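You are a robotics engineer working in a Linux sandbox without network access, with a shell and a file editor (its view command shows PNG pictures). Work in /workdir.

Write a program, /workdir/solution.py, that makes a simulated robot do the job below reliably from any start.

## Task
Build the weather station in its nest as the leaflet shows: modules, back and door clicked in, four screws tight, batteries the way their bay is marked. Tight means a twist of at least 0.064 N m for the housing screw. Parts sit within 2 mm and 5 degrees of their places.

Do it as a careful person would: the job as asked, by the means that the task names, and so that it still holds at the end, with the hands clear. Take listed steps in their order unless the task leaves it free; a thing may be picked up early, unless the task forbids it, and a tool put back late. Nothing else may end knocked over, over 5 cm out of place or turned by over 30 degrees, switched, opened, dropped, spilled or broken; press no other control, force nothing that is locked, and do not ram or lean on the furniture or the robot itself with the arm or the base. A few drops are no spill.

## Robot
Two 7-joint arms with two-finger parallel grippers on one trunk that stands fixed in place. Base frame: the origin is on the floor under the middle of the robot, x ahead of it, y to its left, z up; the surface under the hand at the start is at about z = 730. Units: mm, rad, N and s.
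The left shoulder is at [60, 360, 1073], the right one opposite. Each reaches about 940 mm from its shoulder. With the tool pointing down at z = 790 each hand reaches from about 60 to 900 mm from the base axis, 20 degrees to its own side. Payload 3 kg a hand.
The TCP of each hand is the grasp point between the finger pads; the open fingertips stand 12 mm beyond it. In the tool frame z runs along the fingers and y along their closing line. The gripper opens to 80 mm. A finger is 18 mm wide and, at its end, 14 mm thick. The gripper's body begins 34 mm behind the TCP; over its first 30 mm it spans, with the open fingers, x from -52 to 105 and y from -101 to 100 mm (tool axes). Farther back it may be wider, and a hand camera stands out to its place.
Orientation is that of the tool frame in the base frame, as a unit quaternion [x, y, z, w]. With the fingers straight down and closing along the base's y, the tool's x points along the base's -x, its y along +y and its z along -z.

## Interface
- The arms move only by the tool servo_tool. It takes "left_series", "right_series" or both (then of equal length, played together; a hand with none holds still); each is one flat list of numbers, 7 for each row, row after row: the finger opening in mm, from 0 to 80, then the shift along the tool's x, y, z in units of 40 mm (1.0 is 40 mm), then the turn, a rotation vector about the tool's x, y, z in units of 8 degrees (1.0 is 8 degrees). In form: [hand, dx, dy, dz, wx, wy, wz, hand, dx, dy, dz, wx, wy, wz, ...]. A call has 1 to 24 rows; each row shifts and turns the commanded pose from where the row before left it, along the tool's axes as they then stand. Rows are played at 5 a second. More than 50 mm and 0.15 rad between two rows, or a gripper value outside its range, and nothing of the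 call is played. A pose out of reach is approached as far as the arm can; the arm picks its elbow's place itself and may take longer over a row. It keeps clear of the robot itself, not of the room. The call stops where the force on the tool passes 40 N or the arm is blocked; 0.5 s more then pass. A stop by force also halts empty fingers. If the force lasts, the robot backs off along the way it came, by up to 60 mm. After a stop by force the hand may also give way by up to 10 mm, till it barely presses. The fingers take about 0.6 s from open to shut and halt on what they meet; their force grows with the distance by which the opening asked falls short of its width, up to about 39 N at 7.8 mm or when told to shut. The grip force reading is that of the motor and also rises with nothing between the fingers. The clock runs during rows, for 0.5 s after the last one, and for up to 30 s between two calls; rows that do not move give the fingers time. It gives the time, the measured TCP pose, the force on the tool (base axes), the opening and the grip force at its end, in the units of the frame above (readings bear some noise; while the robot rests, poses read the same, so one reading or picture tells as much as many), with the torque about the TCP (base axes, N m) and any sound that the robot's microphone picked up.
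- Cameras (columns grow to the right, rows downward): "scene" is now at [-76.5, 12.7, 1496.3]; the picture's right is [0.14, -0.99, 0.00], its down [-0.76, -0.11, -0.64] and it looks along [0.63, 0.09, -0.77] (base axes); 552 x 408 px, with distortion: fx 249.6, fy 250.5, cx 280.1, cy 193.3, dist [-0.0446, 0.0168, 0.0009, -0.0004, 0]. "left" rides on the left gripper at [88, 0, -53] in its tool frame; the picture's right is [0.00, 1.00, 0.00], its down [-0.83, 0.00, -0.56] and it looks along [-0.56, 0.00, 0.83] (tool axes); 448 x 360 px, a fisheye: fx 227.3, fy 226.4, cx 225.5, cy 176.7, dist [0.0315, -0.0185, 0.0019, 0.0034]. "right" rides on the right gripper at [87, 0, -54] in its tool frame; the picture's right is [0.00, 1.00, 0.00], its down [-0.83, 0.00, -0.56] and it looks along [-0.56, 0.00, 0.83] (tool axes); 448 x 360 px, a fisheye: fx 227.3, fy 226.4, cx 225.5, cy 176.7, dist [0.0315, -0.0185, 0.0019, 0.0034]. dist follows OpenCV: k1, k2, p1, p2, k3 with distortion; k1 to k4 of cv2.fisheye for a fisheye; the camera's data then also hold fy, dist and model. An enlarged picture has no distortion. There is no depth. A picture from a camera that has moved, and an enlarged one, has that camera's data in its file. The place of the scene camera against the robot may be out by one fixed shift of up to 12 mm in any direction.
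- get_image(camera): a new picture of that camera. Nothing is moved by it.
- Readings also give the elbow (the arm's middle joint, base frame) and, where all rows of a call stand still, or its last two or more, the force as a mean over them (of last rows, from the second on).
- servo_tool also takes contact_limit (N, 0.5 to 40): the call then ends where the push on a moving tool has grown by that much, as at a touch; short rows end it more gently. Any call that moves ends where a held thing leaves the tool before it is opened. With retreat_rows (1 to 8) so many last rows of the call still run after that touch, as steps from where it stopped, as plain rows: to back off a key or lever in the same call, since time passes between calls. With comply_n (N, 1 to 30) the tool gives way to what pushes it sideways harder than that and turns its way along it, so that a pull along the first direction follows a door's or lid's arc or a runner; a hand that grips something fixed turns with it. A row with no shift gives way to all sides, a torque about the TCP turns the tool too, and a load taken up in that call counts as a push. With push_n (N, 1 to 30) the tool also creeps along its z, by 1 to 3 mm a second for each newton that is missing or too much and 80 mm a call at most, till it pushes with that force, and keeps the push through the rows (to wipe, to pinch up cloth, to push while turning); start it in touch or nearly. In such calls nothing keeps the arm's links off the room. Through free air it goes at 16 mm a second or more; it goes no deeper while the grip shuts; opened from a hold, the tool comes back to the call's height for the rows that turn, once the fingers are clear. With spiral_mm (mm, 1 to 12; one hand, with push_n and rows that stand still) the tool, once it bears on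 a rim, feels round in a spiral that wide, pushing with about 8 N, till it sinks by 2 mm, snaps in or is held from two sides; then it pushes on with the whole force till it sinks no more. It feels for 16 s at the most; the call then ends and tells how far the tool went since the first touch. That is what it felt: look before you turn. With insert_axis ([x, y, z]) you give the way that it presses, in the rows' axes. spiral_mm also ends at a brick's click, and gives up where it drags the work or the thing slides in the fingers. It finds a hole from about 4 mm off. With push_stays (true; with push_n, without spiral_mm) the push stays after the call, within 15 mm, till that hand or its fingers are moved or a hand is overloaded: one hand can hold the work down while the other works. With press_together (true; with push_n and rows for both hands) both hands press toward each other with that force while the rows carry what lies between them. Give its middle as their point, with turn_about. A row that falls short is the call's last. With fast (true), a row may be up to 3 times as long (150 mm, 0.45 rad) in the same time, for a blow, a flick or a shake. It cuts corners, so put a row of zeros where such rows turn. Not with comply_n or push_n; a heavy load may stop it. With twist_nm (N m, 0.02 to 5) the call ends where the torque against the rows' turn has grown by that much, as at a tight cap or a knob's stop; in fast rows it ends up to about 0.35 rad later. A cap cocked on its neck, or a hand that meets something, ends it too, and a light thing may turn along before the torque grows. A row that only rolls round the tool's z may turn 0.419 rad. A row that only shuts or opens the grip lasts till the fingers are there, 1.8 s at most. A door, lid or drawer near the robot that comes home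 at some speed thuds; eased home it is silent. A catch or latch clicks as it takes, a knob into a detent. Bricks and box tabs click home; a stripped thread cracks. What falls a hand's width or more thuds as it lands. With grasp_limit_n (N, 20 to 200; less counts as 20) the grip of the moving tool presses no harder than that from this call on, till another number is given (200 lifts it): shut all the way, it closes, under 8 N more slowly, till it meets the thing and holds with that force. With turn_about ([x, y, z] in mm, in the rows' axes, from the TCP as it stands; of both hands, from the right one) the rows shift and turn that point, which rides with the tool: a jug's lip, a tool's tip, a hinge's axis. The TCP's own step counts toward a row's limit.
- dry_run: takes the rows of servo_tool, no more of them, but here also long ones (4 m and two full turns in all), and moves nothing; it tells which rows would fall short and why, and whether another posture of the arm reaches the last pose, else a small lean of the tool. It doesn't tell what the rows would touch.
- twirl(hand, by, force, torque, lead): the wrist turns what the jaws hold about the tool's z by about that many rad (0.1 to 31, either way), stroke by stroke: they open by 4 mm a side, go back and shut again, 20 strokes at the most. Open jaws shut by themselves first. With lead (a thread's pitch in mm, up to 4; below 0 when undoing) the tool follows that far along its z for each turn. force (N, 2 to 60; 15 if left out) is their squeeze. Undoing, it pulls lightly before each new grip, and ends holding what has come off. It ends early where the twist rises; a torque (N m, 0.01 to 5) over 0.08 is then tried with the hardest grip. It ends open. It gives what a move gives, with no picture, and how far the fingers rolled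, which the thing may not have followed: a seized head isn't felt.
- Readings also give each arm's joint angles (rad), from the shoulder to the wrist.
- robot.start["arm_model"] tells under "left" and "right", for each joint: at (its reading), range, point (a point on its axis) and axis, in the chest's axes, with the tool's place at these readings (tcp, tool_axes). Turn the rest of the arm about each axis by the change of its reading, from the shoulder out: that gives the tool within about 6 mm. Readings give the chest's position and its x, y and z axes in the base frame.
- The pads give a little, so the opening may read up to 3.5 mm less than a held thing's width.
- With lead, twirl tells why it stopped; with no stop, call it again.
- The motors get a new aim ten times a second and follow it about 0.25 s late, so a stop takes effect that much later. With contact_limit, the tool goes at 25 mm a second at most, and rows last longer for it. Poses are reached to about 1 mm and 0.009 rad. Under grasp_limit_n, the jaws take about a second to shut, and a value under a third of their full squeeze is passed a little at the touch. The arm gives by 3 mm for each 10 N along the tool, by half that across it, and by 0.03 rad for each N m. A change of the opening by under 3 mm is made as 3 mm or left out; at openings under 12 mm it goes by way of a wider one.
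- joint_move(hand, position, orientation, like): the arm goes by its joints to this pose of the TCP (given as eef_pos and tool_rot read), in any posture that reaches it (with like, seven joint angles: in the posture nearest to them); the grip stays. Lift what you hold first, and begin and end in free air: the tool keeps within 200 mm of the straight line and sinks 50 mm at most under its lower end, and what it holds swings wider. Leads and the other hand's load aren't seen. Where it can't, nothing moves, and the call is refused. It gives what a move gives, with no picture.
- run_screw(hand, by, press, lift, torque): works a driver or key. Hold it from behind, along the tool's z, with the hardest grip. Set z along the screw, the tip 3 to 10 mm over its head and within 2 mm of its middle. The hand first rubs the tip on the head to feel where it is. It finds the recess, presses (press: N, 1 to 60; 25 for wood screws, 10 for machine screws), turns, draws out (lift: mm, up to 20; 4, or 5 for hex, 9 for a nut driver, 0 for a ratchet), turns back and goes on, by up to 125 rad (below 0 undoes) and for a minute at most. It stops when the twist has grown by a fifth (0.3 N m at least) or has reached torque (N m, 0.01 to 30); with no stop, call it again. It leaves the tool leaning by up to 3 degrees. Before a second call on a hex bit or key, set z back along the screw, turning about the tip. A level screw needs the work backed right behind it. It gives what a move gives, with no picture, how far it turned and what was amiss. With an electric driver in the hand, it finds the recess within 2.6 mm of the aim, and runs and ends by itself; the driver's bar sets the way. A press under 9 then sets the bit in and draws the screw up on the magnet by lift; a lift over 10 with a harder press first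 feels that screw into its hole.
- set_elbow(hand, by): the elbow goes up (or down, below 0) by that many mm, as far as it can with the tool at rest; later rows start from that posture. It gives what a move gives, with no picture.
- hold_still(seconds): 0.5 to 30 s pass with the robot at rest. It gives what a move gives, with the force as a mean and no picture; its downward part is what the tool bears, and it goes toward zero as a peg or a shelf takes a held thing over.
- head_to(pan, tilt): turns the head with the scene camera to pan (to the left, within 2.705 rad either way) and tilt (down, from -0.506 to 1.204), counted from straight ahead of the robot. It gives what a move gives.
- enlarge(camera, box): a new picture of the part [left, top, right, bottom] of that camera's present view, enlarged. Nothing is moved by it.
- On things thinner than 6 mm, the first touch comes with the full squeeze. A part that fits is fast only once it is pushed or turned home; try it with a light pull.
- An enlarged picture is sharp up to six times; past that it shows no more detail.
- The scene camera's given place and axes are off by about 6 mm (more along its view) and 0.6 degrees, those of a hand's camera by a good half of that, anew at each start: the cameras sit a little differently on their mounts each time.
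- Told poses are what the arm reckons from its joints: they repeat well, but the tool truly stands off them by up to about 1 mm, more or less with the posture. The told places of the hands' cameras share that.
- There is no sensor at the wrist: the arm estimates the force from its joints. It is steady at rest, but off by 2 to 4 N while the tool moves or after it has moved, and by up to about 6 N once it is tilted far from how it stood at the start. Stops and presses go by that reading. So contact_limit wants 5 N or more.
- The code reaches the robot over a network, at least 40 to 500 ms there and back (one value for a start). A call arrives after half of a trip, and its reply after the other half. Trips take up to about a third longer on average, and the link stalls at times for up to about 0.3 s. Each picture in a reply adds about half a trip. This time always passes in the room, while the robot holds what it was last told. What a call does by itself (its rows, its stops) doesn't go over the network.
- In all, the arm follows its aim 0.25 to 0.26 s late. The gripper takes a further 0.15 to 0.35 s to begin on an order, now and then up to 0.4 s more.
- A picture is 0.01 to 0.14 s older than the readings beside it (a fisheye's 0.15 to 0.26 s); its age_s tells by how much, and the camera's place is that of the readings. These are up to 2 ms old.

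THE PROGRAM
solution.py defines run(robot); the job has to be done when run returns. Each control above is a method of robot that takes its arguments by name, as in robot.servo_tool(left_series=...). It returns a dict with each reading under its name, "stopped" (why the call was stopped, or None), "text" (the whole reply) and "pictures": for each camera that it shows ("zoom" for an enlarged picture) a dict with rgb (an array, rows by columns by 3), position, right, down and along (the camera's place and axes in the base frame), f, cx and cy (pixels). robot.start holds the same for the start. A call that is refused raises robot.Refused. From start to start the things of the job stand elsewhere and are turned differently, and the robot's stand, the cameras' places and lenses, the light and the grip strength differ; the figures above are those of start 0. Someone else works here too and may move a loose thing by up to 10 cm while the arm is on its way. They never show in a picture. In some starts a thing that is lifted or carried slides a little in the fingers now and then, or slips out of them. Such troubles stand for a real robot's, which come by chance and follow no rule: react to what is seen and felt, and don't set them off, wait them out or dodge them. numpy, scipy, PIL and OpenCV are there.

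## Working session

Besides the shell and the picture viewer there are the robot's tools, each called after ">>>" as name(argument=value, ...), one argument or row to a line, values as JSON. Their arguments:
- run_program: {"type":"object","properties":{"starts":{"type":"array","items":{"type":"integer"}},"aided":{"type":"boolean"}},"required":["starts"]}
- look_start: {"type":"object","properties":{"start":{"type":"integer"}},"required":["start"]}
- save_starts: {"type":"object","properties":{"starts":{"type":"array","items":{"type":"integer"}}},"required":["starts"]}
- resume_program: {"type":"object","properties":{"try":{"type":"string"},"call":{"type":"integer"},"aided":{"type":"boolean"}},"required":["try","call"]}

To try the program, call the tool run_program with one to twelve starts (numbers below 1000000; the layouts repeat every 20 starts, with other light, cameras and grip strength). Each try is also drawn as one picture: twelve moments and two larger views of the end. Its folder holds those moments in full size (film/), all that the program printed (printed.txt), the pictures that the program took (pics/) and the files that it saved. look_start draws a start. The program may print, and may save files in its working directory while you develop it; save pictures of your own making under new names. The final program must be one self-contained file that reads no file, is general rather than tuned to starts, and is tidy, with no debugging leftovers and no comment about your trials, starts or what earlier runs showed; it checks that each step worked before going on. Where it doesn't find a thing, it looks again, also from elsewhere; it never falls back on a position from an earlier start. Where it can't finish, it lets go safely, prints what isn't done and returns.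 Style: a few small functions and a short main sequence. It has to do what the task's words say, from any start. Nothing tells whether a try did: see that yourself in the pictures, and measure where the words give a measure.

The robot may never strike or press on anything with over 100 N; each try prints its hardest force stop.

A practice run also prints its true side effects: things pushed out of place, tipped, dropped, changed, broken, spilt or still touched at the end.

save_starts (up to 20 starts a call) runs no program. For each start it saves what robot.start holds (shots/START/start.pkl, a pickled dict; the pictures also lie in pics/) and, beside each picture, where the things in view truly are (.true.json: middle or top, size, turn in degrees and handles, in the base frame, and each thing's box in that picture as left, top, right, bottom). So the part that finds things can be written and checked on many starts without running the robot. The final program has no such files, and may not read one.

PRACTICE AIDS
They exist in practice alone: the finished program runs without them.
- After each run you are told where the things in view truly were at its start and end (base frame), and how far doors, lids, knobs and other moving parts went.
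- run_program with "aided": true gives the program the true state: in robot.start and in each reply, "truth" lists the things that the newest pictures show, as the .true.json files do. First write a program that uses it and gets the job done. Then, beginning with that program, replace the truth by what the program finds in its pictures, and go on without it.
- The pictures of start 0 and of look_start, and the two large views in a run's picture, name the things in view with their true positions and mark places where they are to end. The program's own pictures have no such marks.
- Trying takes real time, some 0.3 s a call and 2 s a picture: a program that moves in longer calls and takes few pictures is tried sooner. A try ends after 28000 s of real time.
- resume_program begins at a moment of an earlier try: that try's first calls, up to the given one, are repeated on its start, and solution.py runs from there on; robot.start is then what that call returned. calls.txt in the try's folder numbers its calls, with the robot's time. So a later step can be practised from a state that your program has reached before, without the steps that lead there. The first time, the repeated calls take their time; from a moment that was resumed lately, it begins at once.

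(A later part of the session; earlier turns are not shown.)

```bash
cd /workdir && cat src/c_vision.py src/d_parts.py
```

```text
# ------------------------------------------------- seeing

def tones(rgb):
    """Log brightness and two colour contrasts, which a change of light alters little."""
    r, g, b = np.moveaxis(np.log(np.asarray(rgb, np.float32) / 255 + 0.1), -1, 0)
    return np.stack([(r + g + b) / 3, r - g, (r + g) / 2 - b], -1)


def likeness(image, colour):
    """From 0 to 1. A colour spreads in brightness and in tint; nothing is darker than black or brighter than white."""
    tone = tones(COLOURS[colour])
    light, tint = SPREADS.get(colour, (0.35, 0.08 + 0.2 * norm(tone[1:])))
    off = (np.clip(image, np.float32([-1.3, -9, -9]), np.float32([-0.06, 9, 9])) - tone) / np.float32([light, tint, tint])
    return np.exp(-0.5 * (off ** 2).sum(-1))


def bareness(image, *colours):
    return np.max([likeness(image, colour) for colour in colours], axis=0)


def patch(middle, half, grain):
    """A level, square grid of points."""
    offsets = np.arange(-int(half / grain), int(half / grain) + 1) * grain
    return np.dstack(np.broadcast_arrays(offsets, -offsets[:, None], 0)) + middle


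class View:
    """A pinhole picture with the pose of its camera; what can't be seen in it is NaN."""

    def __init__(self, image, camera, f, centre):
        self.image, self.camera, self.f, self.centre = image, camera, f, np.array(centre)

    def project(self, points, camera=None):
        seen = apply(inv(self.camera if camera is None else camera), points)
        return seen[..., :2] / np.maximum(seen[..., 2:], 5) * self.f + self.centre

    def grain_at(self, points):
        """Millimetres a pixel at that one of the points which is most in view."""
        middlemost = norm(self.project(points) - np.array(self.image.shape[1::-1]) / 2, axis=1).argmin()
        return max(apply(inv(self.camera), points[middlemost])[2], 50) / self.f

    def sample(self, pixels):
        return cv2.remap(self.image, pixels.astype(np.float32), None, cv2.INTER_LINEAR, borderValue=(np.nan,) * 3)

    def draw(self, shape, pose):
        """Gives for each pixel the index of the solid in it (or -1), and the solids' outlines from far to near."""
        level = apply(inv(pose), self.camera[:3, 3])[2]
        away = [max(solid.corners[:, 2].min() - level, level - solid.corners[:, 2].max()) for solid in shape]
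        index, outlines = np.full(self.image.shape[:2], -1, np.int16), {}
        for k in np.argsort(np.negative(away), kind="stable"):
            pixels = self.project(apply(pose, shape[k].corners)).astype(np.float32)
            hull = cv2.convexHull(pixels, returnPoints=False)[:, 0]
            cv2.fillConvexPoly(index, np.rint(pixels[hull] * 16).astype(np.int32), int(k), shift=4)
            outlines[k] = shape[k].corners[hull]
        return index, outlines

    def hide(self, shape, pose):
        hidden = (self.draw(shape, pose)[0] >= 0).astype(np.uint8)
        self.image[cv2.dilate(hidden, np.ones((5, 5))) > 0] = np.nan

    def from_above(self, middle, half, grain):
        """The view redrawn true to scale (grain in mm a pixel) for the level square round middle."""
        grid, n = patch(middle, half, grain), int(half / grain)
        dx, dy, height = self.camera[:3, 3] - middle
        camera = at(*self.camera[:3, 3]) @ turn(x=180)
        return View(self.sample(self.project(grid)), camera, height / grain, (n + dx / grain, n - dy / grain))


def extent(shape):
    """The middle of a shape and its radius about it."""
    corners = corners_of(shape)
    middle = (corners.min(0) + corners.max(0)) / 2
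    return middle, norm(corners - middle, axis=1).max()


def resemblance(like, index, shape):
    """For each place in the likeness maps: how well all colours of the drawn shape stand out there, and
    its silhouette from the bare bench."""
    around = cv2.dilate((index >= 0).astype(np.uint8), np.ones((7, 7))) > 0

    def contrast(image, mask):
        stencil = mask / mask.sum() - (around & ~mask) / (around & ~mask).sum()
        return np.maximum(cv2.matchTemplate(image, np.float32(stencil), cv2.TM_CCORR), 0)

    colours = np.array([solid.colour for solid in shape] + [""])[index]
    masks = {colour: colours == colour for colour in set(like) - {"mirror"} if (colours == colour).sum() > 24}
    weights = {colour: mask.sum() ** 0.3 for colour, mask in masks.items()}
    mean = sum(weights[c] * np.log(contrast(like[c], masks[c]) + 0.04) for c in masks) / sum(weights.values())
    return np.cbrt(np.exp(2 * mean) * (contrast(like["thing"], index >= 0) + 0.15))


def search(view, shape, poses, reach):
    """Slides the shape level by up to reach from each of the poses; gives (score, pose) of the best places."""
    middle, radius = extent(shape)
    spot, grain = apply(poses[0], middle), max(radius / 22, 0.55)
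    small, large = view.from_above(spot, 26 * grain, grain), view.from_above(spot, reach + 26 * grain, grain)
    like = {solid.colour: np.nan_to_num(likeness(large.image, solid.colour)) for solid in shape}
    like["thing"] = np.nan_to_num(1 - bareness(large.image, *{"mat", "wood", "white"} - set(like)))
    scores = np.array([resemblance(like, small.draw(shape, pose)[0], shape) for pose in poses])
    best, half = scores.max(0), len(scores[0]) // 2
    rows, columns = np.nonzero((best == cv2.dilate(best, np.ones((31, 31)))) & (best > 0.17))
    return [(best[r, c], at((c - half) * grain, (half - r) * grain) @ poses[scores[:, r, c].argmax()])
            for r, c in zip(rows, columns)]


def outline_points(view, shape, pose, spacing):
    """Points on the visible outlines, with their outward normals and the tones expected on either side."""
    index, outlines = view.draw(shape, pose)
    points, tangents, owners = [], [], []
    for k, corners in outlines.items():
        if shape[k].colour != "mirror":
            loop = np.vstack([corners, corners[:1]])
            steps = np.diff(loop, axis=0)
            way = np.r_[0, np.cumsum(norm(steps, axis=1))]
            marks = np.arange(spacing / 2, way[-1], spacing)
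            points.append(np.stack([np.interp(marks, way, axis) for axis in loop.T], 1))
            tangents.append(steps[np.searchsorted(way, marks) - 1])
            owners += [k] * len(marks)
    points, owners = np.vstack(points), np.array(owners, int)
    pixels = view.project(apply(pose, points))
    along = view.project(apply(pose, points + np.vstack(tangents) / 1000)) - pixels
    normals = along[:, ::-1] * [1, -1] / (norm(along, axis=1, keepdims=True) + 1e-9)
    inside, outside = (index[tuple(np.clip(np.rint(pixels + s * normals), 0, np.array(index.shape[::-1]) - 1)
                                   .astype(int).T[::-1])] for s in (-1.5, 2))
    order = np.r_[np.argsort(list(outlines)), -1]
    tone = np.vstack([tones([COLOURS[solid.colour] for solid in shape]), [np.nan] * 3])
    keep = (inside == owners) & (order[outside] < order[owners]) & (tone[outside] != tone[owners]).any(1)
    return points[keep], normals[keep], tone[owners][keep], tone[outside][keep]


@dataclass
class Edges:
    """Points of a shape, and the lines in a picture on which they were found."""
    view: View
    points: np.ndarray
    normals: np.ndarray
    found: np.ndarray
    grain: float
    sought: int

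    def misfit(self, pose, camera=None):
        return ((self.view.project(apply(pose, self.points), camera) - self.found) * self.normals).sum(1) * self.grain


def find_edges(view, shape, pose, reach):
    """Looks up to reach mm to either side of the shape's outlines for the step in tone that belongs there."""
    grain = view.grain_at(apply(pose, corners_of(shape)))
    points, normals, inside, outside = outline_points(view, shape, pose, 4 * grain)
    if not len(points):
        return Edges(view, points, normals, normals, grain, 0)
    span = int(reach / grain) + 4
    across, pixels = np.arange(-span, span + 1), view.project(apply(pose, points))
    lines = pixels[:, None] + across[:, None] * normals[:, None]
    profiles = sum(view.sample(lines + s * normals[:, None, ::-1] * [1, -1]) for s in (-1.3, 0, 1.3)) / 3
    seen = np.isfinite(profiles[:, span - 3:span + 4]).all((1, 2))
    contrast = np.where(np.isnan(outside), profiles[:, -3:].mean(1), outside) - inside
    contrast /= norm(contrast, axis=1, keepdims=True) + 1e-6
    slope = np.nan_to_num((gaussian_filter1d(profiles, 1, axis=1, order=1, truncate=2.5) * contrast[:, None]).sum(2))
    left, mid, right = slope[:, :-2], slope[:, 1:-1], slope[:, 2:]
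    foreign = np.nan_to_num(norm(np.roll(profiles, 3, axis=1) - inside[:, None], axis=2), nan=1)
    trust = np.exp(-(across / span) ** 2) / (1 + (2 * foreign) ** 2)
    merit = (mid > left) * (mid >= right) * (mid > 0.02) * np.sqrt(abs(mid)) * trust[:, 1:-1]
    rows = np.nonzero(seen & (merit.max(1) > 0))[0]
    peak = rows, merit[rows].argmax(1)
    offset = across[1:-1][peak[1]] + (right - left)[peak] / (4 * mid - 2 * left - 2 * right)[peak]
    return Edges(view, points[rows], normals[rows], pixels[rows] + offset[:, None] * normals[rows], grain, seen.sum())


def solve(misfits, start, freedom, reach):
    """Least squares in which stray misfits count little, and each picture as much as twelve good to 0.15 mm."""
    for _ in range(4):
        now = misfits(start)
        weights = np.hstack([np.sqrt(12 / max(len(m), 50) / (1 + (4 * m / reach) ** 2)) / 0.15 for m in now])
        slopes = [(np.hstack(misfits(start + step)) - np.hstack(now)) / 0.001 for step in np.eye(len(start)) * 0.001]
        start = start - np.linalg.lstsq(np.vstack([(slopes * weights).T, np.diag(1 / freedom)]),
                                        np.r_[np.hstack(now) * weights, start / freedom], rcond=None)[0]
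    return start


def fit(views, shape, guess, freedom, reaches=(4, 3, 2, 1.2, 0.8, 0.8)):
    """The pose whose outlines suit the views best, and the share of them that is really seen there.

    freedom tells how far the guess may be out in base x, y, z and about them."""
    pivot = at(*apply(guess, extent(shape)[0]))
    six = np.zeros(6)

    def posed(six):
        return pivot @ nudge(six) @ inv(pivot) @ guess

    for reach in reaches:
        edges = [find_edges(view, shape, posed(six), reach) for view in views]
        six = solve(lambda six: [e.misfit(posed(six)) for e in edges], six, freedom, reach)
    hits = sum((abs(e.misfit(posed(six))) < 0.25 + e.grain / 2).sum() for e in edges)
    return posed(six), hits / max(sum(e.sought for e in edges), 20)


def best_match(views, shape, poses, reach):
    """The best place that search finds in any of the views."""
    matches = [match for view in views for match in search(view, shape, poses, reach)]
    if not matches:
        raise Trouble("it is not to be seen")
    return max(matches, key=lambda match: match[0])[1]


def share_of(view, points, *colours):
    """The share of these points that show one of the colours, or are hidden."""
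    seen = view.sample(view.project(points)[None])[0]
    alike = np.max([likeness(seen, colour) for colour in colours], axis=0)
    return 1 - np.mean(alike < 0.3)


def find_inserts(view, station):
    """The station's brass inserts, each taken to be the middle of the yellow within 17 mm of where it should be."""
    points, found = [], []
    for hole in HOLES:
        pixels = view.project(apply(station, patch((*hole, 32), 17, 0.5)))
        yellow = view.sample(pixels)[..., 2] > 0.4
        if yellow.sum() > 15:
            points += [(*hole, 32)] * 2
            found += [np.median(pixels[yellow], axis=0)] * 2
    normals = np.tile(np.eye(2), (len(points) // 2, 1))
    return Edges(view, np.reshape(points, (-1, 3)), normals, np.reshape(found, (-1, 2)), 150 / view.f, 0)


def calibrate(views, station):
    """The correction to a hand camera's told pose, and the station's pose, from views all round the station."""
    told = [view.camera for view in views]
    freedom = np.array([5, 5, 5, 0.4, 0.4, 0.4, 20, 20, 0.01, 0.1, 0.1, 5])
    twelve = np.zeros(12)

    def misfits(twelve):
        return [e.misfit(station @ nudge(twelve[6:]), camera @ nudge(twelve[:6])) for e, camera in zip(edges, told)]

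    for count, reach in [(4, 40), (8, 20), (12, 10), (12, 5), (12, 1.5), (12, 1.2), (12, 0.8)]:
        pose = station @ nudge(twelve[6:])
        for view, camera in zip(views, told):
            view.camera = camera @ nudge(twelve[:6])
        edges = [find_inserts(view, pose) if reach > 2 else find_edges(view, FRONT, pose, reach)
                 for view in views[:count]]
        twelve = solve(misfits, twelve, freedom, reach)
    return nudge(twelve[:6]), station @ nudge(twelve[6:])
# ------------------------------------------------- how each part is handled

@dataclass
class Grip:
    """Where the fingertips go on a part. It serves to "fit" it, to "pass" it on, or only to "shift" it."""
    role: str
    tips: np.ndarray
    width: float
    slack: float = 2.0

    @property
    def opening(self):
        return min(self.width + 14, 80)


def across(role, point, yaw, width, slack=2.0, frame=np.eye(4)):
    """A grip from above, with the hand either way round."""
    return [Grip(role, frame @ hand_at(point, yaw + flip), width, slack) for flip in (0, 180)]


def lying(along, tilt=90):
    """The level frame at this point of the axis of a part that lies with its top toward -y."""
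    return at(z=along) @ turn(x=-tilt)


@dataclass
class Part:
    """entry and stop: how far over its seat the part begins to go in, and how far over it it is let go.

    spin: the smallest turn about its z that leaves it the same.
    rests: the ways it may lie on a level top, each with what is then seen."""
    name: str
    shape: list
    grips: list
    entry: float
    stop: float
    spin: int = 360
    rests: list = None


glass = Part("display glass", GLASS, across("fit", (0, -4.7, 0.5), 90, 42.2), 13, 10)
backlight = Part("backlight", BACKLIGHT, across("fit", (0, -4.7, 0.5), 90, 42.2), 10, 7)
speaker = Part("speaker", SPEAKER, across("fit", (0, 0, 9.2), 0, 12.5), 5, 0, spin=30)
board = Part("main board", BOARD, across("fit", (0, 26, 3), 90, 17.2), 9, 0)
keys = Part("key block", KEYS, across("fit", (0, 0, 6), 90, 38.7) + across("shift", (0, 0, 2), 0, 11, 7),
            6, 0, spin=180)
radio = Part("radio module", RADIO, across("fit", (0, 0, 5), 90, 29) + across("shift", (0, 0, 2), 0, 17, 4), 6, 1)
pressure = Part("pressure module", PRESSURE,
                across("fit", (0, 0, 5.4), 90, 13.2)
                + across("pass", (0, 0, -5), -90, 13.2, frame=lying(-5.5))[:1]
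                + across("shift", (0, 0, -5), 90, 13.2, 8, lying(4.6))
                + across("shift", (0, 0, -5), 0, 10, 8, lying(5.8)),
                6, 1, spin=90, rests=[(PRESSURE, at()), (PRESSURE, at(y=5, z=7) @ turn(x=90))])
back = Part("back", BACK, across("fit", (0, 10, 10), 90, 71), 6, 1.5)
screw = Part("screw", SCREW,
             across("fit", (0, 0, 11.8), 90, 6)
             + across("pass", (0, 0, -1.2), -90, 2, frame=lying(-2, 80))[:1]
             + across("shift", (0, 0, -3), 90, 6, frame=lying(18, 80))
             + across("shift", (0, 0, -3), 0, 15, frame=lying(8, 80)),
             14, 4, spin=30, rests=[(RACKED, at(z=4)), (SCREW, at(y=8, z=1.6) @ turn(x=80))])
battery = Part("battery", BATTERY,
               across("fit", (0, 0, -1.8), 90, 12.8, frame=lying(0))
               + across("shift", (0, 0, -3), 0, 49, 4, lying(0)),
               16, 11, rests=[(BATTERY, at(z=7) @ turn(x=90))])
door = Part("battery door", DOOR, across("fit", (0, 0, 2.6), 90, 2), 4.5, 1.3, spin=180)
driver = Part("screwdriver", DRIVER,
              across("fit", (0, 0, 162.5), 90, 33.2) + across("pass", (0, 0, -12), -90, 28, frame=lying(126, 86.6))[:1],
              0, 0, spin=30, rests=[(DRIVER, at(y=102, z=5) @ turn(x=86.6))])


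@dataclass
class Base:
    """What a part is fitted to, and its pose in the station."""
    shape: list
    pose: np.ndarray


@dataclass
class Seat:
    """A part's pose on its base, and where the fingertips are when they have clicked it home."""
    part: Part
    base: Base
    pose: np.ndarray
    press: np.ndarray = None


IN_FRONT, ON_BOARD, IN_BACK = Base(FRONT, at()), Base(BOARD, at(0, -3.15, 12.2)), Base(BACK, at(z=11))
HOUSING_SEATS = [
    Seat(glass, IN_FRONT, at(0, 15, 3.5)),
    Seat(backlight, IN_FRONT, at(0, 15, 6.5)),
    Seat(speaker, IN_FRONT, at(0, -96, 4)),
    Seat(board, IN_FRONT, ON_BOARD.pose),
    Seat(keys, ON_BOARD, at(0, 1, 1.6)),
    Seat(radio, ON_BOARD, at(0, -28, 1.6), hand_at((0, -28, 13.6), 90)),
    Seat(pressure, ON_BOARD, at(0, -55.9, 1.6), hand_at((0, -55.9, 13.6), 90)),
    Seat(back, IN_FRONT, IN_BACK.pose, hand_at((0, 20, 35), 90))]
SCREW_SEATS = [Seat(screw, IN_BACK, at(*hole, 12)) for hole in HOLES]
DOOR_SEAT = Seat(door, IN_BACK, at(0, 66.6, 21.7), hand_at((0, 66.6, 27.7), 0))
BAY_X, BAY_Y = (-9.1, 9.1), 66.5
```

```bash
cd /workdir && cat src/e_robot.py
```

```text
# ------------------------------------------------- the robot

TIP = 12.0
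TABLE = 730.0
MAT = TABLE + 8
CLEAR = TABLE + 63


def camera_of(picture):
    camera = at(*picture["position"])
    camera[:3, :3] = Rotation.from_matrix(np.c_[picture["right"], picture["down"], picture["along"]]).as_matrix()
    return camera


class Camera:
    """carrier gives the told pose of what the camera rides on.

    Told poses are put right by a correction in the camera's frame, and a shift that the carrier shares."""

    def __init__(self, robot, name, carrier):
        self.robot, self.name, self.carrier = robot, name, carrier
        self.lens = robot.get_image(camera=name)["pictures"][name]
        self.mount = inv(carrier()) @ camera_of(self.lens)
        self.shift, self.correction = np.eye(4), np.eye(4)

    def look(self, points, margin):
        """An enlarged view of these points, and of margin mm round them."""
        seen = apply(inv(self.shift @ self.carrier() @ self.mount @ self.correction), np.atleast_2d(points))
        distance = norm(seen, axis=1, keepdims=True)
        if self.lens.get("model") == "fisheye":
            rays = seen[:, :2] / norm(seen[:, :2], axis=1, keepdims=True) * np.arccos(seen[:, 2:] / distance)
        else:
            rays = seen[:, :2] / seen[:, 2:]
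        centre, size = np.array([self.lens["cx"], self.lens["cy"]]), np.array(self.lens["rgb"].shape[1::-1])
        low = np.clip(centre + self.lens["f"] * (rays - margin / distance).min(0), 0, size - 40)
        high = np.clip(centre + self.lens["f"] * (rays + margin / distance).max(0), low + 40, size)
        picture = self.robot.enlarge(camera=self.name, box=[int(v) for v in (*low, *high)])["pictures"]["zoom"]
        return View(tones(picture["rgb"]), self.shift @ camera_of(picture) @ self.correction, picture["f"],
                    (picture["cx"], picture["cy"]))


@dataclass
class Load:
    """A held part, and its pose in the tool frame."""
    part: Part
    grip: Grip
    pose: np.ndarray

    @property
    def slip(self):
        """Where the fingertips ought to be on the part, seen from where they are."""
        return at(z=-TIP) @ self.pose @ self.grip.tips

    def corners(self):
        return apply(self.pose, corners_of(self.part.shape))


class Arm:
    def __init__(self, cell, name, side):
        self.cell, self.name, self.side = cell, name, side
        self.shoulder = np.array([60, 360 * side, 1073])
        self.home = hand_at((380, 520 * side, 950), -30 * side)
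        self.camera = Camera(cell.robot, name, self.told_pose)
        self.jaws, self.load = min(self.width, 80), None

    def told_pose(self):
        pose = at(*self.cell.reply[self.name + "_eef_pos"])
        pose[:3, :3] = Rotation.from_quat(self.cell.reply[self.name + "_tool_rot"]).as_matrix()
        return pose

    @property
    def pose(self):
        return self.camera.shift @ self.told_pose()

    @property
    def width(self):
        return self.cell.reply[self.name + "_opening"]

    @property
    def other(self):
        return self.cell.arms[self.side > 0]

    def bearing(self, tool):
        dx, dy, _ = tool[:3, 3] - self.shoulder
        return np.degrees(np.arctan2(dy, dx))

    def easy_yaw(self, tool):
        """The yaw in the middle of the wrist's range, with the tool at this place."""
        return self.bearing(tool) - 45 * self.side

    def twist(self, tool):
        return abs(wrap(yaw_of(tool) - self.easy_yaw(tool)))

    def stretch(self, tool):
        """How far the arm's wrist is from its shoulder."""
        wrist = apply(tool, [0, 0, -207]) - self.shoulder
        along = wrist @ tool[:3, 2]
        return np.hypot(along, norm(wrist - along * tool[:3, 2]) - 88)

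    def outline(self):
        """Corners of the fingertips, then points round the gripper's body."""
        body = rect(104, 202) + rect(104, 70) + rect(50, 60, 80)
        return np.vstack([prism("", rect(18, self.jaws + 28), TIP).corners, prism("", body, -34).corners])

    def reaches(self, tool):
        """Whether the tool gets there, clear of the mat, and of the leaflet and the tall boxes behind the mat."""
        x, y, z = (apply(tool, self.outline()) - (*self.cell.station[:2, 3], TABLE)).T
        room = np.minimum(195 + 0.78 * z, 212 + np.maximum(y + 405, 0))
        return self.stretch(tool) < 712 and (x < room).all() and z[4:].min() > 16

    def within_reach(self, tool):
        inward = (self.shoulder - tool[:3, 3]) * [1, 1, 0]
        return next(near for near in (at(*inward * share) @ tool for share in np.arange(0, 1, 0.01))
                    if self.reaches(near))

    def overhang(self, tool):
        """How far the hand, turned like this, and its load hang below the TCP."""
        corners = np.vstack([self.outline(), self.load.corners()]) if self.load else self.outline()
        return -(corners @ tool[2, :3]).min()

    def clear_height(self, tool):
        return CLEAR + self.overhang(tool)

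    def play(self, rows, **options):
        series = [float(value) for row in rows for value in (self.jaws, *row)]
        return self.cell.call("servo_tool", **{self.name + "_series": series}, **options)

    def move(self, *goals, unwind=False):
        """Goes through these poses in straight lines; with unwind, to the last one the wrist's easy way round."""
        def station(pose, yaw_near):
            lean, yaw = lean_and_yaw(pose @ DOWN)
            return np.r_[pose[:3, 3], lean[:2], wrap(yaw, yaw_near)]

        roll = np.degrees(self.cell.reply[self.name + "_joint angles"][6])
        path = [station(self.pose, self.bearing(self.pose) + self.side * roll)]
        for goal in goals:
            end = station(goal, path[-1][5])
            if unwind and abs(end[5] - self.easy_yaw(goal)) > 186:
                end = station(goal, self.easy_yaw(goal))
            way = end - path[-1]
            rows = int(max(norm(way[:3]) / 45, (norm(way[3:5]) + abs(way[5])) / 8.3)) + 1
            path += list(np.linspace(path[-1], end, rows + 1)[1:])
        poses = [at(*p[:3]) @ turn(*p[3:5]) @ turn(z=p[5]) @ DOWN for p in path]
        steps = [inv(a) @ b for a, b in zip(poses, poses[1:])]
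        rows = [np.r_[step[:3, 3] / 40, rotvec(step) / 8] for step in steps] + [np.zeros(6)] * min(len(steps), 3)
        for k in range(0, len(rows), 24):
            if stopped := self.play(rows[k:k + 24])["stopped"]:
                raise Trouble(f"the {self.name} hand was stopped: {stopped}")

    def is_at(self, goal):
        error = inv(goal) @ self.pose
        return norm(error[:3, 3]) < 4 and norm(rotvec(error)) < 2

    def go(self, *goals, unwind=False):
        """Moves, and makes sure that the hand arrives."""
        self.move(*goals, unwind=unwind)
        for _ in range(2):
            if not self.is_at(goals[-1]):
                self.move(goals[-1])
        if not self.is_at(goals[-1]):
            raise Trouble(f"the {self.name} hand fell short of its aim")

    def rise(self):
        if (missing := self.clear_height(self.pose) - self.pose[2, 3]) > 5:
            self.go(at(z=missing) @ self.pose)

    def travel(self, goal):
        """Goes to a pose over the top of the work; far moves and turns are made away from what stands behind it."""
        if goal is not self.home and not self.other.load:
            self.other.park()
        self.rise()
        start, level = self.pose, max(self.clear_height(self.pose), self.clear_height(goal), goal[2, 3])
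        path = [at(z=max(level - start[2, 3], 0)) @ start, at(z=level - goal[2, 3]) @ goal]
        if norm(rotvec(inv(start) @ goal)) > 10 or norm((goal - start)[:2, 3]) > 80 or self.twist(goal) > 150:
            path[1:1] = [at(x=min(self.cell.station[0, 3] + 95 - pose[0, 3], 0)) @ pose for pose in path]
        path.append(goal)
        self.go(*[b for a, b in zip([start] + path, path[:-1]) if not np.allclose(a, b)], goal, unwind=True)

    def park(self):
        if not self.is_at(self.home):
            self.travel(self.home)

    def lower(self, goal, start, up=UP):
        """Goes in short steps from start mm before the goal to it; gives how far before it the hand was held up."""
        self.go(at(*up * start) @ goal)
        for height in np.linspace(start, 0, int(start / 3.5) + 2)[1:]:
            self.move(at(*up * height) @ goal)
            left = (self.pose - goal)[:3, 3] @ up
            if left > height + 2:
                break
        if left > height + 1:
            self.move(at(*up * (left - height)) @ self.pose)
        return left

    def press(self):
        """Pushes harder by steps till a catch clicks, easing off whatever would drag the work sideways."""
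        start, clicks = self.pose, self.cell.clicks
        for options in [dict(push_n=force) for force in (8, 14, 20, 25, 30, 30)] + [{}, {}]:
            if self.cell.clicks == clicks:
                force = np.array(self.cell.reply[self.name + "_contact_force"])
                dx, dy, _ = ((start - self.pose)[:3, 3] + 0.15 * force) @ start[:3, :3]
                self.play([np.array([dx, dy, 0 if options else 1.2, 0, 0, 0]) / 40] + [np.zeros(6)] * 5, **options)

    def grip(self, jaws):
        self.jaws = jaws
        self.play([np.zeros(6)])

    def holds(self):
        return bool(self.load) and self.width > max(self.load.grip.width - 4, 0.6)

    def close_on(self, part, grip, pose):
        """Shuts the fingers, which centre the part and square it up, and notes how it then lies in them."""
        self.grip(0)
        slip = Load(part, grip, inv(self.pose) @ pose).slip
        self.load = Load(part, grip, at(slip[0, 3], 0, slip[2, 3] + TIP) @ turn(y=rotvec(slip)[1]) @ inv(grip.tips))
        if not self.holds() or self.width > grip.width + 4:
            self.release()
            raise Trouble(f"the {part.name} was not gripped")

    def release(self):
        self.load = None
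        self.grip(min(self.width + 10, 80))

    def look(self, points, margin):
        view = self.camera.look(points, margin)
        view.hide(fingers(self.width), self.pose)
        return view

    def check_load(self):
        """Looks at how the part really lies in the fingers."""
        part = self.load.part
        if not self.holds():
            raise Trouble(f"the {part.name} has slipped out")
        view = self.look(apply(self.pose, self.load.corners()), 10)
        view.camera = self.camera.mount @ self.camera.correction
        self.load.pose = fit([view], part.shape, self.load.pose, np.array([0.4, 0.2, 1.2, 0.4, 2, 0.6]))[0]


class Cell:
    """The robot, and what it knows of the workplace."""

    def __init__(self, robot):
        self.robot, self.clicks = robot, 0
        self.station = at(570, 0, TABLE + 15)
        self.seated, self.blocked, self.last_seen, self.driver_from = [], [], {}, None
        self.call("head_to", pan=0, tilt=0.8)
        self.head = Camera(robot, "scene", at)
        self.arms = [Arm(self, "left", 1), Arm(self, "right", -1)]

    def call(self, tool, **arguments):
        self.reply = getattr(self.robot, tool)(**arguments)
        self.clicks += "snap" in self.reply["text"]
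        return self.reply

    def park(self):
        for arm in sorted(self.arms, key=lambda arm: -arm.pose[2, 3]):
            arm.park()
```

```bash
cd /workdir && cat src/f_find.py
```

```text
# ------------------------------------------------- finding things

def square(middle, half):
    return np.array([(*corner, 0) for corner in rect(2 * half, 2 * half)]) + middle


def middle_of(shape, pose):
    return apply(pose, extent(shape)[0])


def hover(arm, point, yaw, extra=0.0, aside=np.eye(4)):
    """Brings the hand over a point, or as near to that as it gets."""
    tool = hand_at((*point[:2], 0), yaw) @ aside
    arm.travel(arm.within_reach(at(z=arm.clear_height(tool) + extra) @ tool))


def feel_level(arm, station):
    """How much higher than expected the shut fingers meet the nest's plate."""
    tool = hand_at(apply(station, (-48, 40, TIP + 1.3)), 0)
    arm.grip(0)
    arm.travel(at(z=50) @ tool)
    excess = arm.lower(at(z=-6) @ tool, 15) - 6
    arm.rise()
    return excess


def get_bearings(cell):
    """Finds the station, and corrects each camera and hand so that all of them have it at the same place."""
    cell.park()
    view = cell.head.look(square(cell.station[:3, 3], 330), 0)
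    seen = cell.station = best_match([view], NEST, [cell.station @ turn(z=yaw) for yaw in range(-40, 41, 4)], 220)
    for arm in cell.arms:
        arm.grip(60)
        hover(arm, cell.station[:3, 3], 0, 130)
        view = arm.look(apply(cell.station, corners_of(NEST)), 50)
        rough = best_match([view], NEST, [cell.station @ turn(z=yaw) for yaw in range(-6, 7, 2)], 60)
        views = [view for yaw in (0, -90, -180) for view in close_views(arm, FRONT, rough, yaw * arm.side)]
        correction, station = calibrate(views, rough)
        if fit(views, FRONT, station, np.ones(6))[1] < 0.5:
            raise Trouble("the station is not seen clearly")
        if arm is cell.arms[0]:
            cell.station = station
        excess = feel_level(arm, station) * UP
        arm.camera.correction = arm.camera.correction @ at(*excess @ views[0].camera[:3, :3]) @ correction
        arm.camera.shift = at(*(cell.station - station)[:3, 3] - excess) @ arm.camera.shift
    cell.head.shift = at(*(cell.station - seen)[:3, 3]) @ cell.head.shift


def matches(cell, view, part, spots, reach):
    """Where round the spots the view seems to show a loose part of this kind: (score, pose, shape seen)."""
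    view.image[view.draw(NEST, cell.station)[0] == 0] = np.nan
    for other, pose in cell.seated:
        if other is part:
            view.hide(part.shape, cell.station @ pose)
    yaws = range(0, 360, 4 if extent(part.shape)[1] > 45 else 10)
    found = [(score, pose, shape) for shape, rest in part.rests or [(part.shape, at())] for spot in spots
             for score, pose in search(view, shape, [at(*spot[:2], MAT) @ turn(z=yaw) @ rest for yaw in yaws], reach)]
    return [(score * fit([view], shape, pose, np.array([3, 3, 3, 4, 4, 6]), (3, 2, 1.2, 0.8))[1] ** 0.5, pose, shape)
            for score, pose, shape in likeliest(found, 10)]


def likeliest(found, count):
    """The best of these matches that lie apart."""
    best = []
    for match in sorted(found, key=lambda match: -match[0]):
        if len(best) < count and all(norm((match[1] - other[1])[:2, 3]) > 8 or match[2] is not other[2] for other in best):
            best.append(match)
    return best


def likely_spots(cell, part):
    """Where the part was last, then where the head's camera seems to show it, then all over the bench."""
    if part.name in cell.last_seen:
        yield cell.last_seen.pop(part.name)
    cell.park()
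    tiles = [apply(cell.station, (x, y, -7)) for y in (0, -220, 220, -440, 440) for x in (-110, 110)]
    radius = extent(part.shape)[1]
    seen = [match for tile in tiles
            for match in matches(cell, cell.head.look(square(tile, 115 + radius), 0), part, [tile], 115)]
    for _, pose, shape in likeliest(seen, 3):
        yield middle_of(shape, pose)
    yield from tiles


def close_views(arm, shape, pose, yaw):
    """Two views of a thing, or of each end of a long one, with the hand turned as it will work there."""
    corners, (middle, radius) = corners_of(shape), extent(shape)
    length = np.eye(3)[np.ptp(corners, axis=0).argmax()] * (np.ptp(corners, axis=0).max() / 2 - 25)
    views = []
    for spot in apply(pose, [middle - length, middle + length] if radius > 45 else [middle]):
        for extra, aside in ((20, at(-55, 25)), (0, at())):
            hover(arm, spot, yaw, extra, aside)
            views.append(arm.look(spot, 48))
    return views


def identify(arm, part, guess, eye):
    """Fits a part that was seen from the eye, which may lie higher, lower or aslant; gives pose and quality."""
    middle = middle_of(part.shape, guess)
    views = close_views(arm, part.shape, guess, arm.bearing(at(*middle)))
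    sight = (middle - eye) / (middle - eye)[2]
    best = guess, 0.0
    for tilt, dz in itertools.product(((0, 0), (14, 0), (-14, 0), (0, 14), (0, -14)), (0, -8, 8)):
        trial = at(*middle + dz * sight) @ turn(*tilt) @ at(*-middle) @ guess
        fitted = fit(views, part.shape, trial, np.array([5, 5, 3, 3, 3, 8]))
        if fitted[1] > best[1] + 0.08:
            best = fitted
        if best[1] > 0.65:
            break
    return best


def find(cell, part):
    """The pose of a loose part, and a view of what lies round it."""
    for spot in likely_spots(cell, part):
        arm = min(cell.arms, key=lambda arm: norm(spot - arm.shoulder))
        hover(arm, spot, arm.bearing(at(*spot)), 90)
        view = arm.look(square(spot, 115 + extent(part.shape)[1]), 0)
        for score, guess in matches(cell, view, part, spot, 115)[:2]:
            if score > 0.18:
                pose, quality = identify(arm, part, guess, view.camera[:3, 3])
                if quality > 0.4:
                    cell.last_seen[part.name] = middle_of(part.shape, pose)
                    view.hide(part.shape, pose)
                    return pose, view
    raise Lost(f"no {part.name} is to be found")


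def locate(arm, seat, yaw):
    """Measures the seat's base from where the hand will work; gives the seat's pose and the views."""
    cell, base = arm.cell, seat.base
    guess = cell.station @ base.pose
    shape, pose = (base.shape, guess) if extent(seat.part.shape)[1] > 45 else (seat.part.shape, guess @ seat.pose)
    views = close_views(arm, shape, pose, yaw)
    pose, quality = fit(views, base.shape, guess, np.array([3, 3, 1.5, 0.2, 0.2, 1]))
    if quality < 0.25:
        raise Trouble("the station is not where it was")
    cell.station = pose @ inv(base.pose)
    return pose @ seat.pose, views
```

```bash
cd /workdir && cat src/g_handle.py
```

```text
# ------------------------------------------------- handling things

@dataclass
class Way:
    """A way to pick a part up; placer is the arm that will then fit it, if it needn't be shifted first."""
    part: Part
    pose: np.ndarray
    grip: Grip
    arm: Arm
    pitch: float
    placer: Arm = None

    @property
    def tool(self):
        tips = self.pose @ self.grip.tips
        corner = 9 * abs(np.sin(np.radians(self.pitch)))
        return at(z=corner) @ hand_at(tips[:3, 3], yaw_of(tips)) @ turn(y=self.pitch) @ at(z=-TIP)

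    @property
    def last_grip(self):
        return self.grip if self.grip.role == "fit" else self.part.grips[0]


def placing_tool(arm, part, held, goal):
    """The tool's pose that brings a part held like this to the goal, the easiest way round."""
    turns = (0, 180) if part.spin <= 180 else (0,)
    return min((goal @ turn(z=yaw) @ inv(held) for yaw in turns), key=arm.twist)


def planned_tool(arm, way, goal):
    return placing_tool(arm, way.part, at(z=TIP) @ inv(way.last_grip.tips), goal)


def ways_to_take(cell, part, pose, goal):
    for grip, spin, arm in itertools.product(part.grips, range(0, 360, part.spin), cell.arms):
        upright = -(pose @ turn(z=spin) @ grip.tips)[2, 2]
        ways = [Way(part, pose @ turn(z=spin), grip, arm, pitch) for pitch in (0, 10, -10, 20, -20, 30, -30)]
        way = upright > 0.9 and next((way for way in ways if arm.reaches(way.tool)), None)
        if way:
            placer = {"fit": arm, "pass": arm.other}.get(grip.role)
            if placer and not way.pitch and upright > 0.99 and placer.reaches(planned_tool(placer, way, goal)):
                way.placer = placer
            yield way


def effort(way, view, goals):
    """Lower for ways that lead straight to the goals, with room for the fingers and an easy wrist."""
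    tool, placer = way.tool, way.placer
    under = [(x, side * (way.grip.opening / 2 + y), TIP) for x in (-9, -4, 0, 4, 9) for side in (-1, 1)
             for y in range(-4, 15, 2)]
    crowding = 1 - share_of(view, apply(tool, under), "mat", "wood")
    failures = sum(norm((tool - other)[:3, 3]) < 6 and abs(tool[:3, 1] @ other[:3, 1]) > 0.95
                   for other in way.arm.cell.blocked)
    cost = 8 * crowding + 3 * failures + abs(way.pitch) / 20 + (way.arm.twist(tool) / 180) ** 4
    if not placer:
        return cost + 2 + way.arm.stretch(tool) / 1000
    ends = [planned_tool(placer, way, goal) for goal in goals]
    return (cost + (placer.twist(ends[0]) / 180) ** 4 + max(map(placer.stretch, [tool, *ends])) / 1000
            + 0.5 * np.mean([not placer.reaches(end) for end in ends]))


def choose(cell, part, goals):
    """Finds a part and a way to bring it to the first goal; if it lies badly, it is shifted to a free spot first."""
    for _ in range(3):
        pose, view = find(cell, part)
        ways = list(ways_to_take(cell, part, pose, goals[0]))
        if not ways:
            raise Lost(f"the {part.name} lies where no hand can take it")
        way = min(ways, key=lambda way: effort(way, view, goals))
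        if way.placer:
            return way
        spots = free_spots(cell, part, pose)
        take(way)
        set_down(way.arm, spots)
    raise Trouble(f"the {part.name} can't be brought to lie well")


def take(way):
    """Measures the part anew from where the hand will grip it, and lifts it."""
    arm, part = way.arm, way.part
    arm.grip(way.grip.opening)
    views = close_views(arm, part.shape, way.pose, yaw_of(way.tool))
    way.pose, quality = fit(views, part.shape, way.pose, np.array([3, 3, 2, 1.5, 1.5, 4]))
    if quality < 0.3:
        raise Trouble(f"the {part.name} is no longer where it was")
    arm.travel(at(z=arm.clear_height(way.tool) - way.tool[2, 3]) @ way.tool)
    arm.cell.blocked.append(way.tool)
    if arm.lower(way.tool, np.ptp(apply(way.pose, corners_of(part.shape))[:, 2]) + 10) > way.grip.slack:
        raise Trouble(f"the fingers have no room at the {part.name}")
    arm.close_on(part, way.grip, way.pose)
    arm.cell.blocked.pop()
    arm.rise()
    arm.check_load()


def free_spots(cell, part, pose=None):
    """Spots of bare mat, each with the room that there is round it."""
    cell.park()
    view = cell.head.look(apply(cell.station, [(x, y, -7) for x in (-190, 150) for y in (-420, 420)]), 60)
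    if pose is not None:
        view.hide(part.shape, pose)
    radius = extent(part.shape)[1] + 35
    near = np.array([(x, y, 0) for x, y in itertools.product(np.linspace(-radius, radius, 41), repeat=2)
                     if np.hypot(x, y) < radius])
    spots = [apply(cell.station, (x, y, -7)) for x in range(-150, 101, 25) for y in range(-375, 376, 25)]
    return [(spot, share_of(view, spot + near, "mat")) for spot in spots]


def set_down(arm, spots):
    """Lays the load on the freest spot that both hands reach."""
    def cost(choice):
        stretch = max(hand.stretch(hand_at(choice[0] + 15 * UP, 0)) for hand in arm.cell.arms)
        return -choice[1] + max(stretch - 660, 0) / 1000

    spot = min(spots, key=cost)[0]
    tool = hand_at(spot, arm.easy_yaw(at(*spot))) @ turn(y=np.clip(-rotvec(arm.load.slip)[1], -18, 18))
    lay(arm, at(z=arm.overhang(tool)) @ tool)


def lay(arm, tool):
    """Lowers the load till it lies, about where the tool has this pose, and lets go."""
    arm.travel(at(z=arm.clear_height(tool) - tool[2, 3]) @ tool)
    arm.lower(at(z=-2) @ tool, 14)
    arm.cell.last_seen[arm.load.part.name] = middle_of(arm.load.part.shape, arm.pose @ arm.load.pose)
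    arm.release()
    arm.rise()


def hand_over(giver, grip):
    """The part is held upright between the arms: one hand has it from its own side, the other from above."""
    taker, part = giver.other, giver.load.part
    level_arm, level_grip = (taker, grip) if grip.role == "pass" else (giver, giver.load.grip)
    meeting = at(450, 0, 930 - level_grip.tips[2, 3]) @ turn(z=90 - 90 * level_arm.side)
    giver.travel(meeting @ inv(giver.load.pose))
    giver.move(meeting @ inv(giver.load.pose))
    pose = giver.pose @ giver.load.pose
    tool = pose @ grip.tips @ at(z=-TIP)
    taker.grip(grip.opening)
    taker.travel(tool @ at(z=-60))
    try:
        if taker.lower(tool, 20, -tool[:3, 2]) > grip.slack:
            raise Trouble(f"the fingers have no room at the {part.name}")
        taker.close_on(part, grip, pose)
        giver.release()
    finally:
        empty = giver if taker.load else taker
        empty.go(empty.pose @ at(x=8))
        empty.go(empty.pose @ at(z=-60))
        empty.park()


def fetch(way):
    take(way)
    if way.placer is not way.arm:
        hand_over(way.arm, way.last_grip)


def bring_over(arm, goal):
    """Carries the load over its goal; gives the tool's pose that puts it there."""
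    part = arm.load.part
    tool = placing_tool(arm, part, arm.load.pose, goal)
    arm.travel(at(z=arm.clear_height(tool) - tool[2, 3]) @ tool)
    arm.check_load()
    slip = arm.load.slip
    if abs(slip[0, 3]) > 5 or abs(slip[2, 3]) > 3 or norm(rotvec(slip)) > 7:
        raise Trouble(f"the {part.name} has slid in the fingers")
    return placing_tool(arm, part, arm.load.pose, goal)


def insert(arm, goal):
    """Lowers the load into its seat and lets go; where it is held up, it is lifted and aimed anew."""
    part = arm.load.part
    for aside in [(0, 0), (0, 0)] + disc(0.7)[::6]:
        tool = at(*aside, part.stop - 1.5) @ bring_over(arm, goal)
        if arm.lower(tool, part.entry - part.stop + 10) < 2 + max((part.entry - part.stop) / 2, 1.5):
            return arm.release()
    raise Trouble(f"the {part.name} does not go in")


def click_home(arm, tips):
    """Presses with the shut fingers, harder by steps, till a catch is heard."""
    tool = min((tips @ turn(z=yaw) @ at(z=-TIP) for yaw in (0, 180)), key=arm.twist)
    arm.rise()
    arm.grip(0)
    arm.travel(at(z=arm.clear_height(tool) - tool[2, 3]) @ tool)
    arm.lower(tool, 12)
    before = arm.cell.clicks
    for force in (12, 20, 28):
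        if arm.cell.clicks == before:
            arm.play([np.zeros(6)] * 6, push_n=force)


def thread(arm, goal):
    """Turns a screw in with the fingers till it sits."""
    for _ in range(6):
        arm.lower(hand_at(goal[:3, 3] + (12.8 + TIP) * UP, yaw_of(arm.pose)), 2)
        if arm.cell.call("twirl", hand=arm.name, by=16, force=20, torque=0.04, lead=0.7)["stopped"]:
            break
    arm.jaws = arm.width


def is_seated(arm, seat, yaw):
    arm.rise()
    arm.grip(50)
    goal, views = locate(arm, seat, yaw)
    pose, quality = fit(views, seat.part.shape, goal, np.array([2, 2, 1.5, 1, 1, 2]))
    shift = middle_of(seat.part.shape, pose) - middle_of(seat.part.shape, goal)
    return quality > 0.25 and norm(shift) < 2 and norm(rotvec(inv(goal) @ pose)) < 4
```

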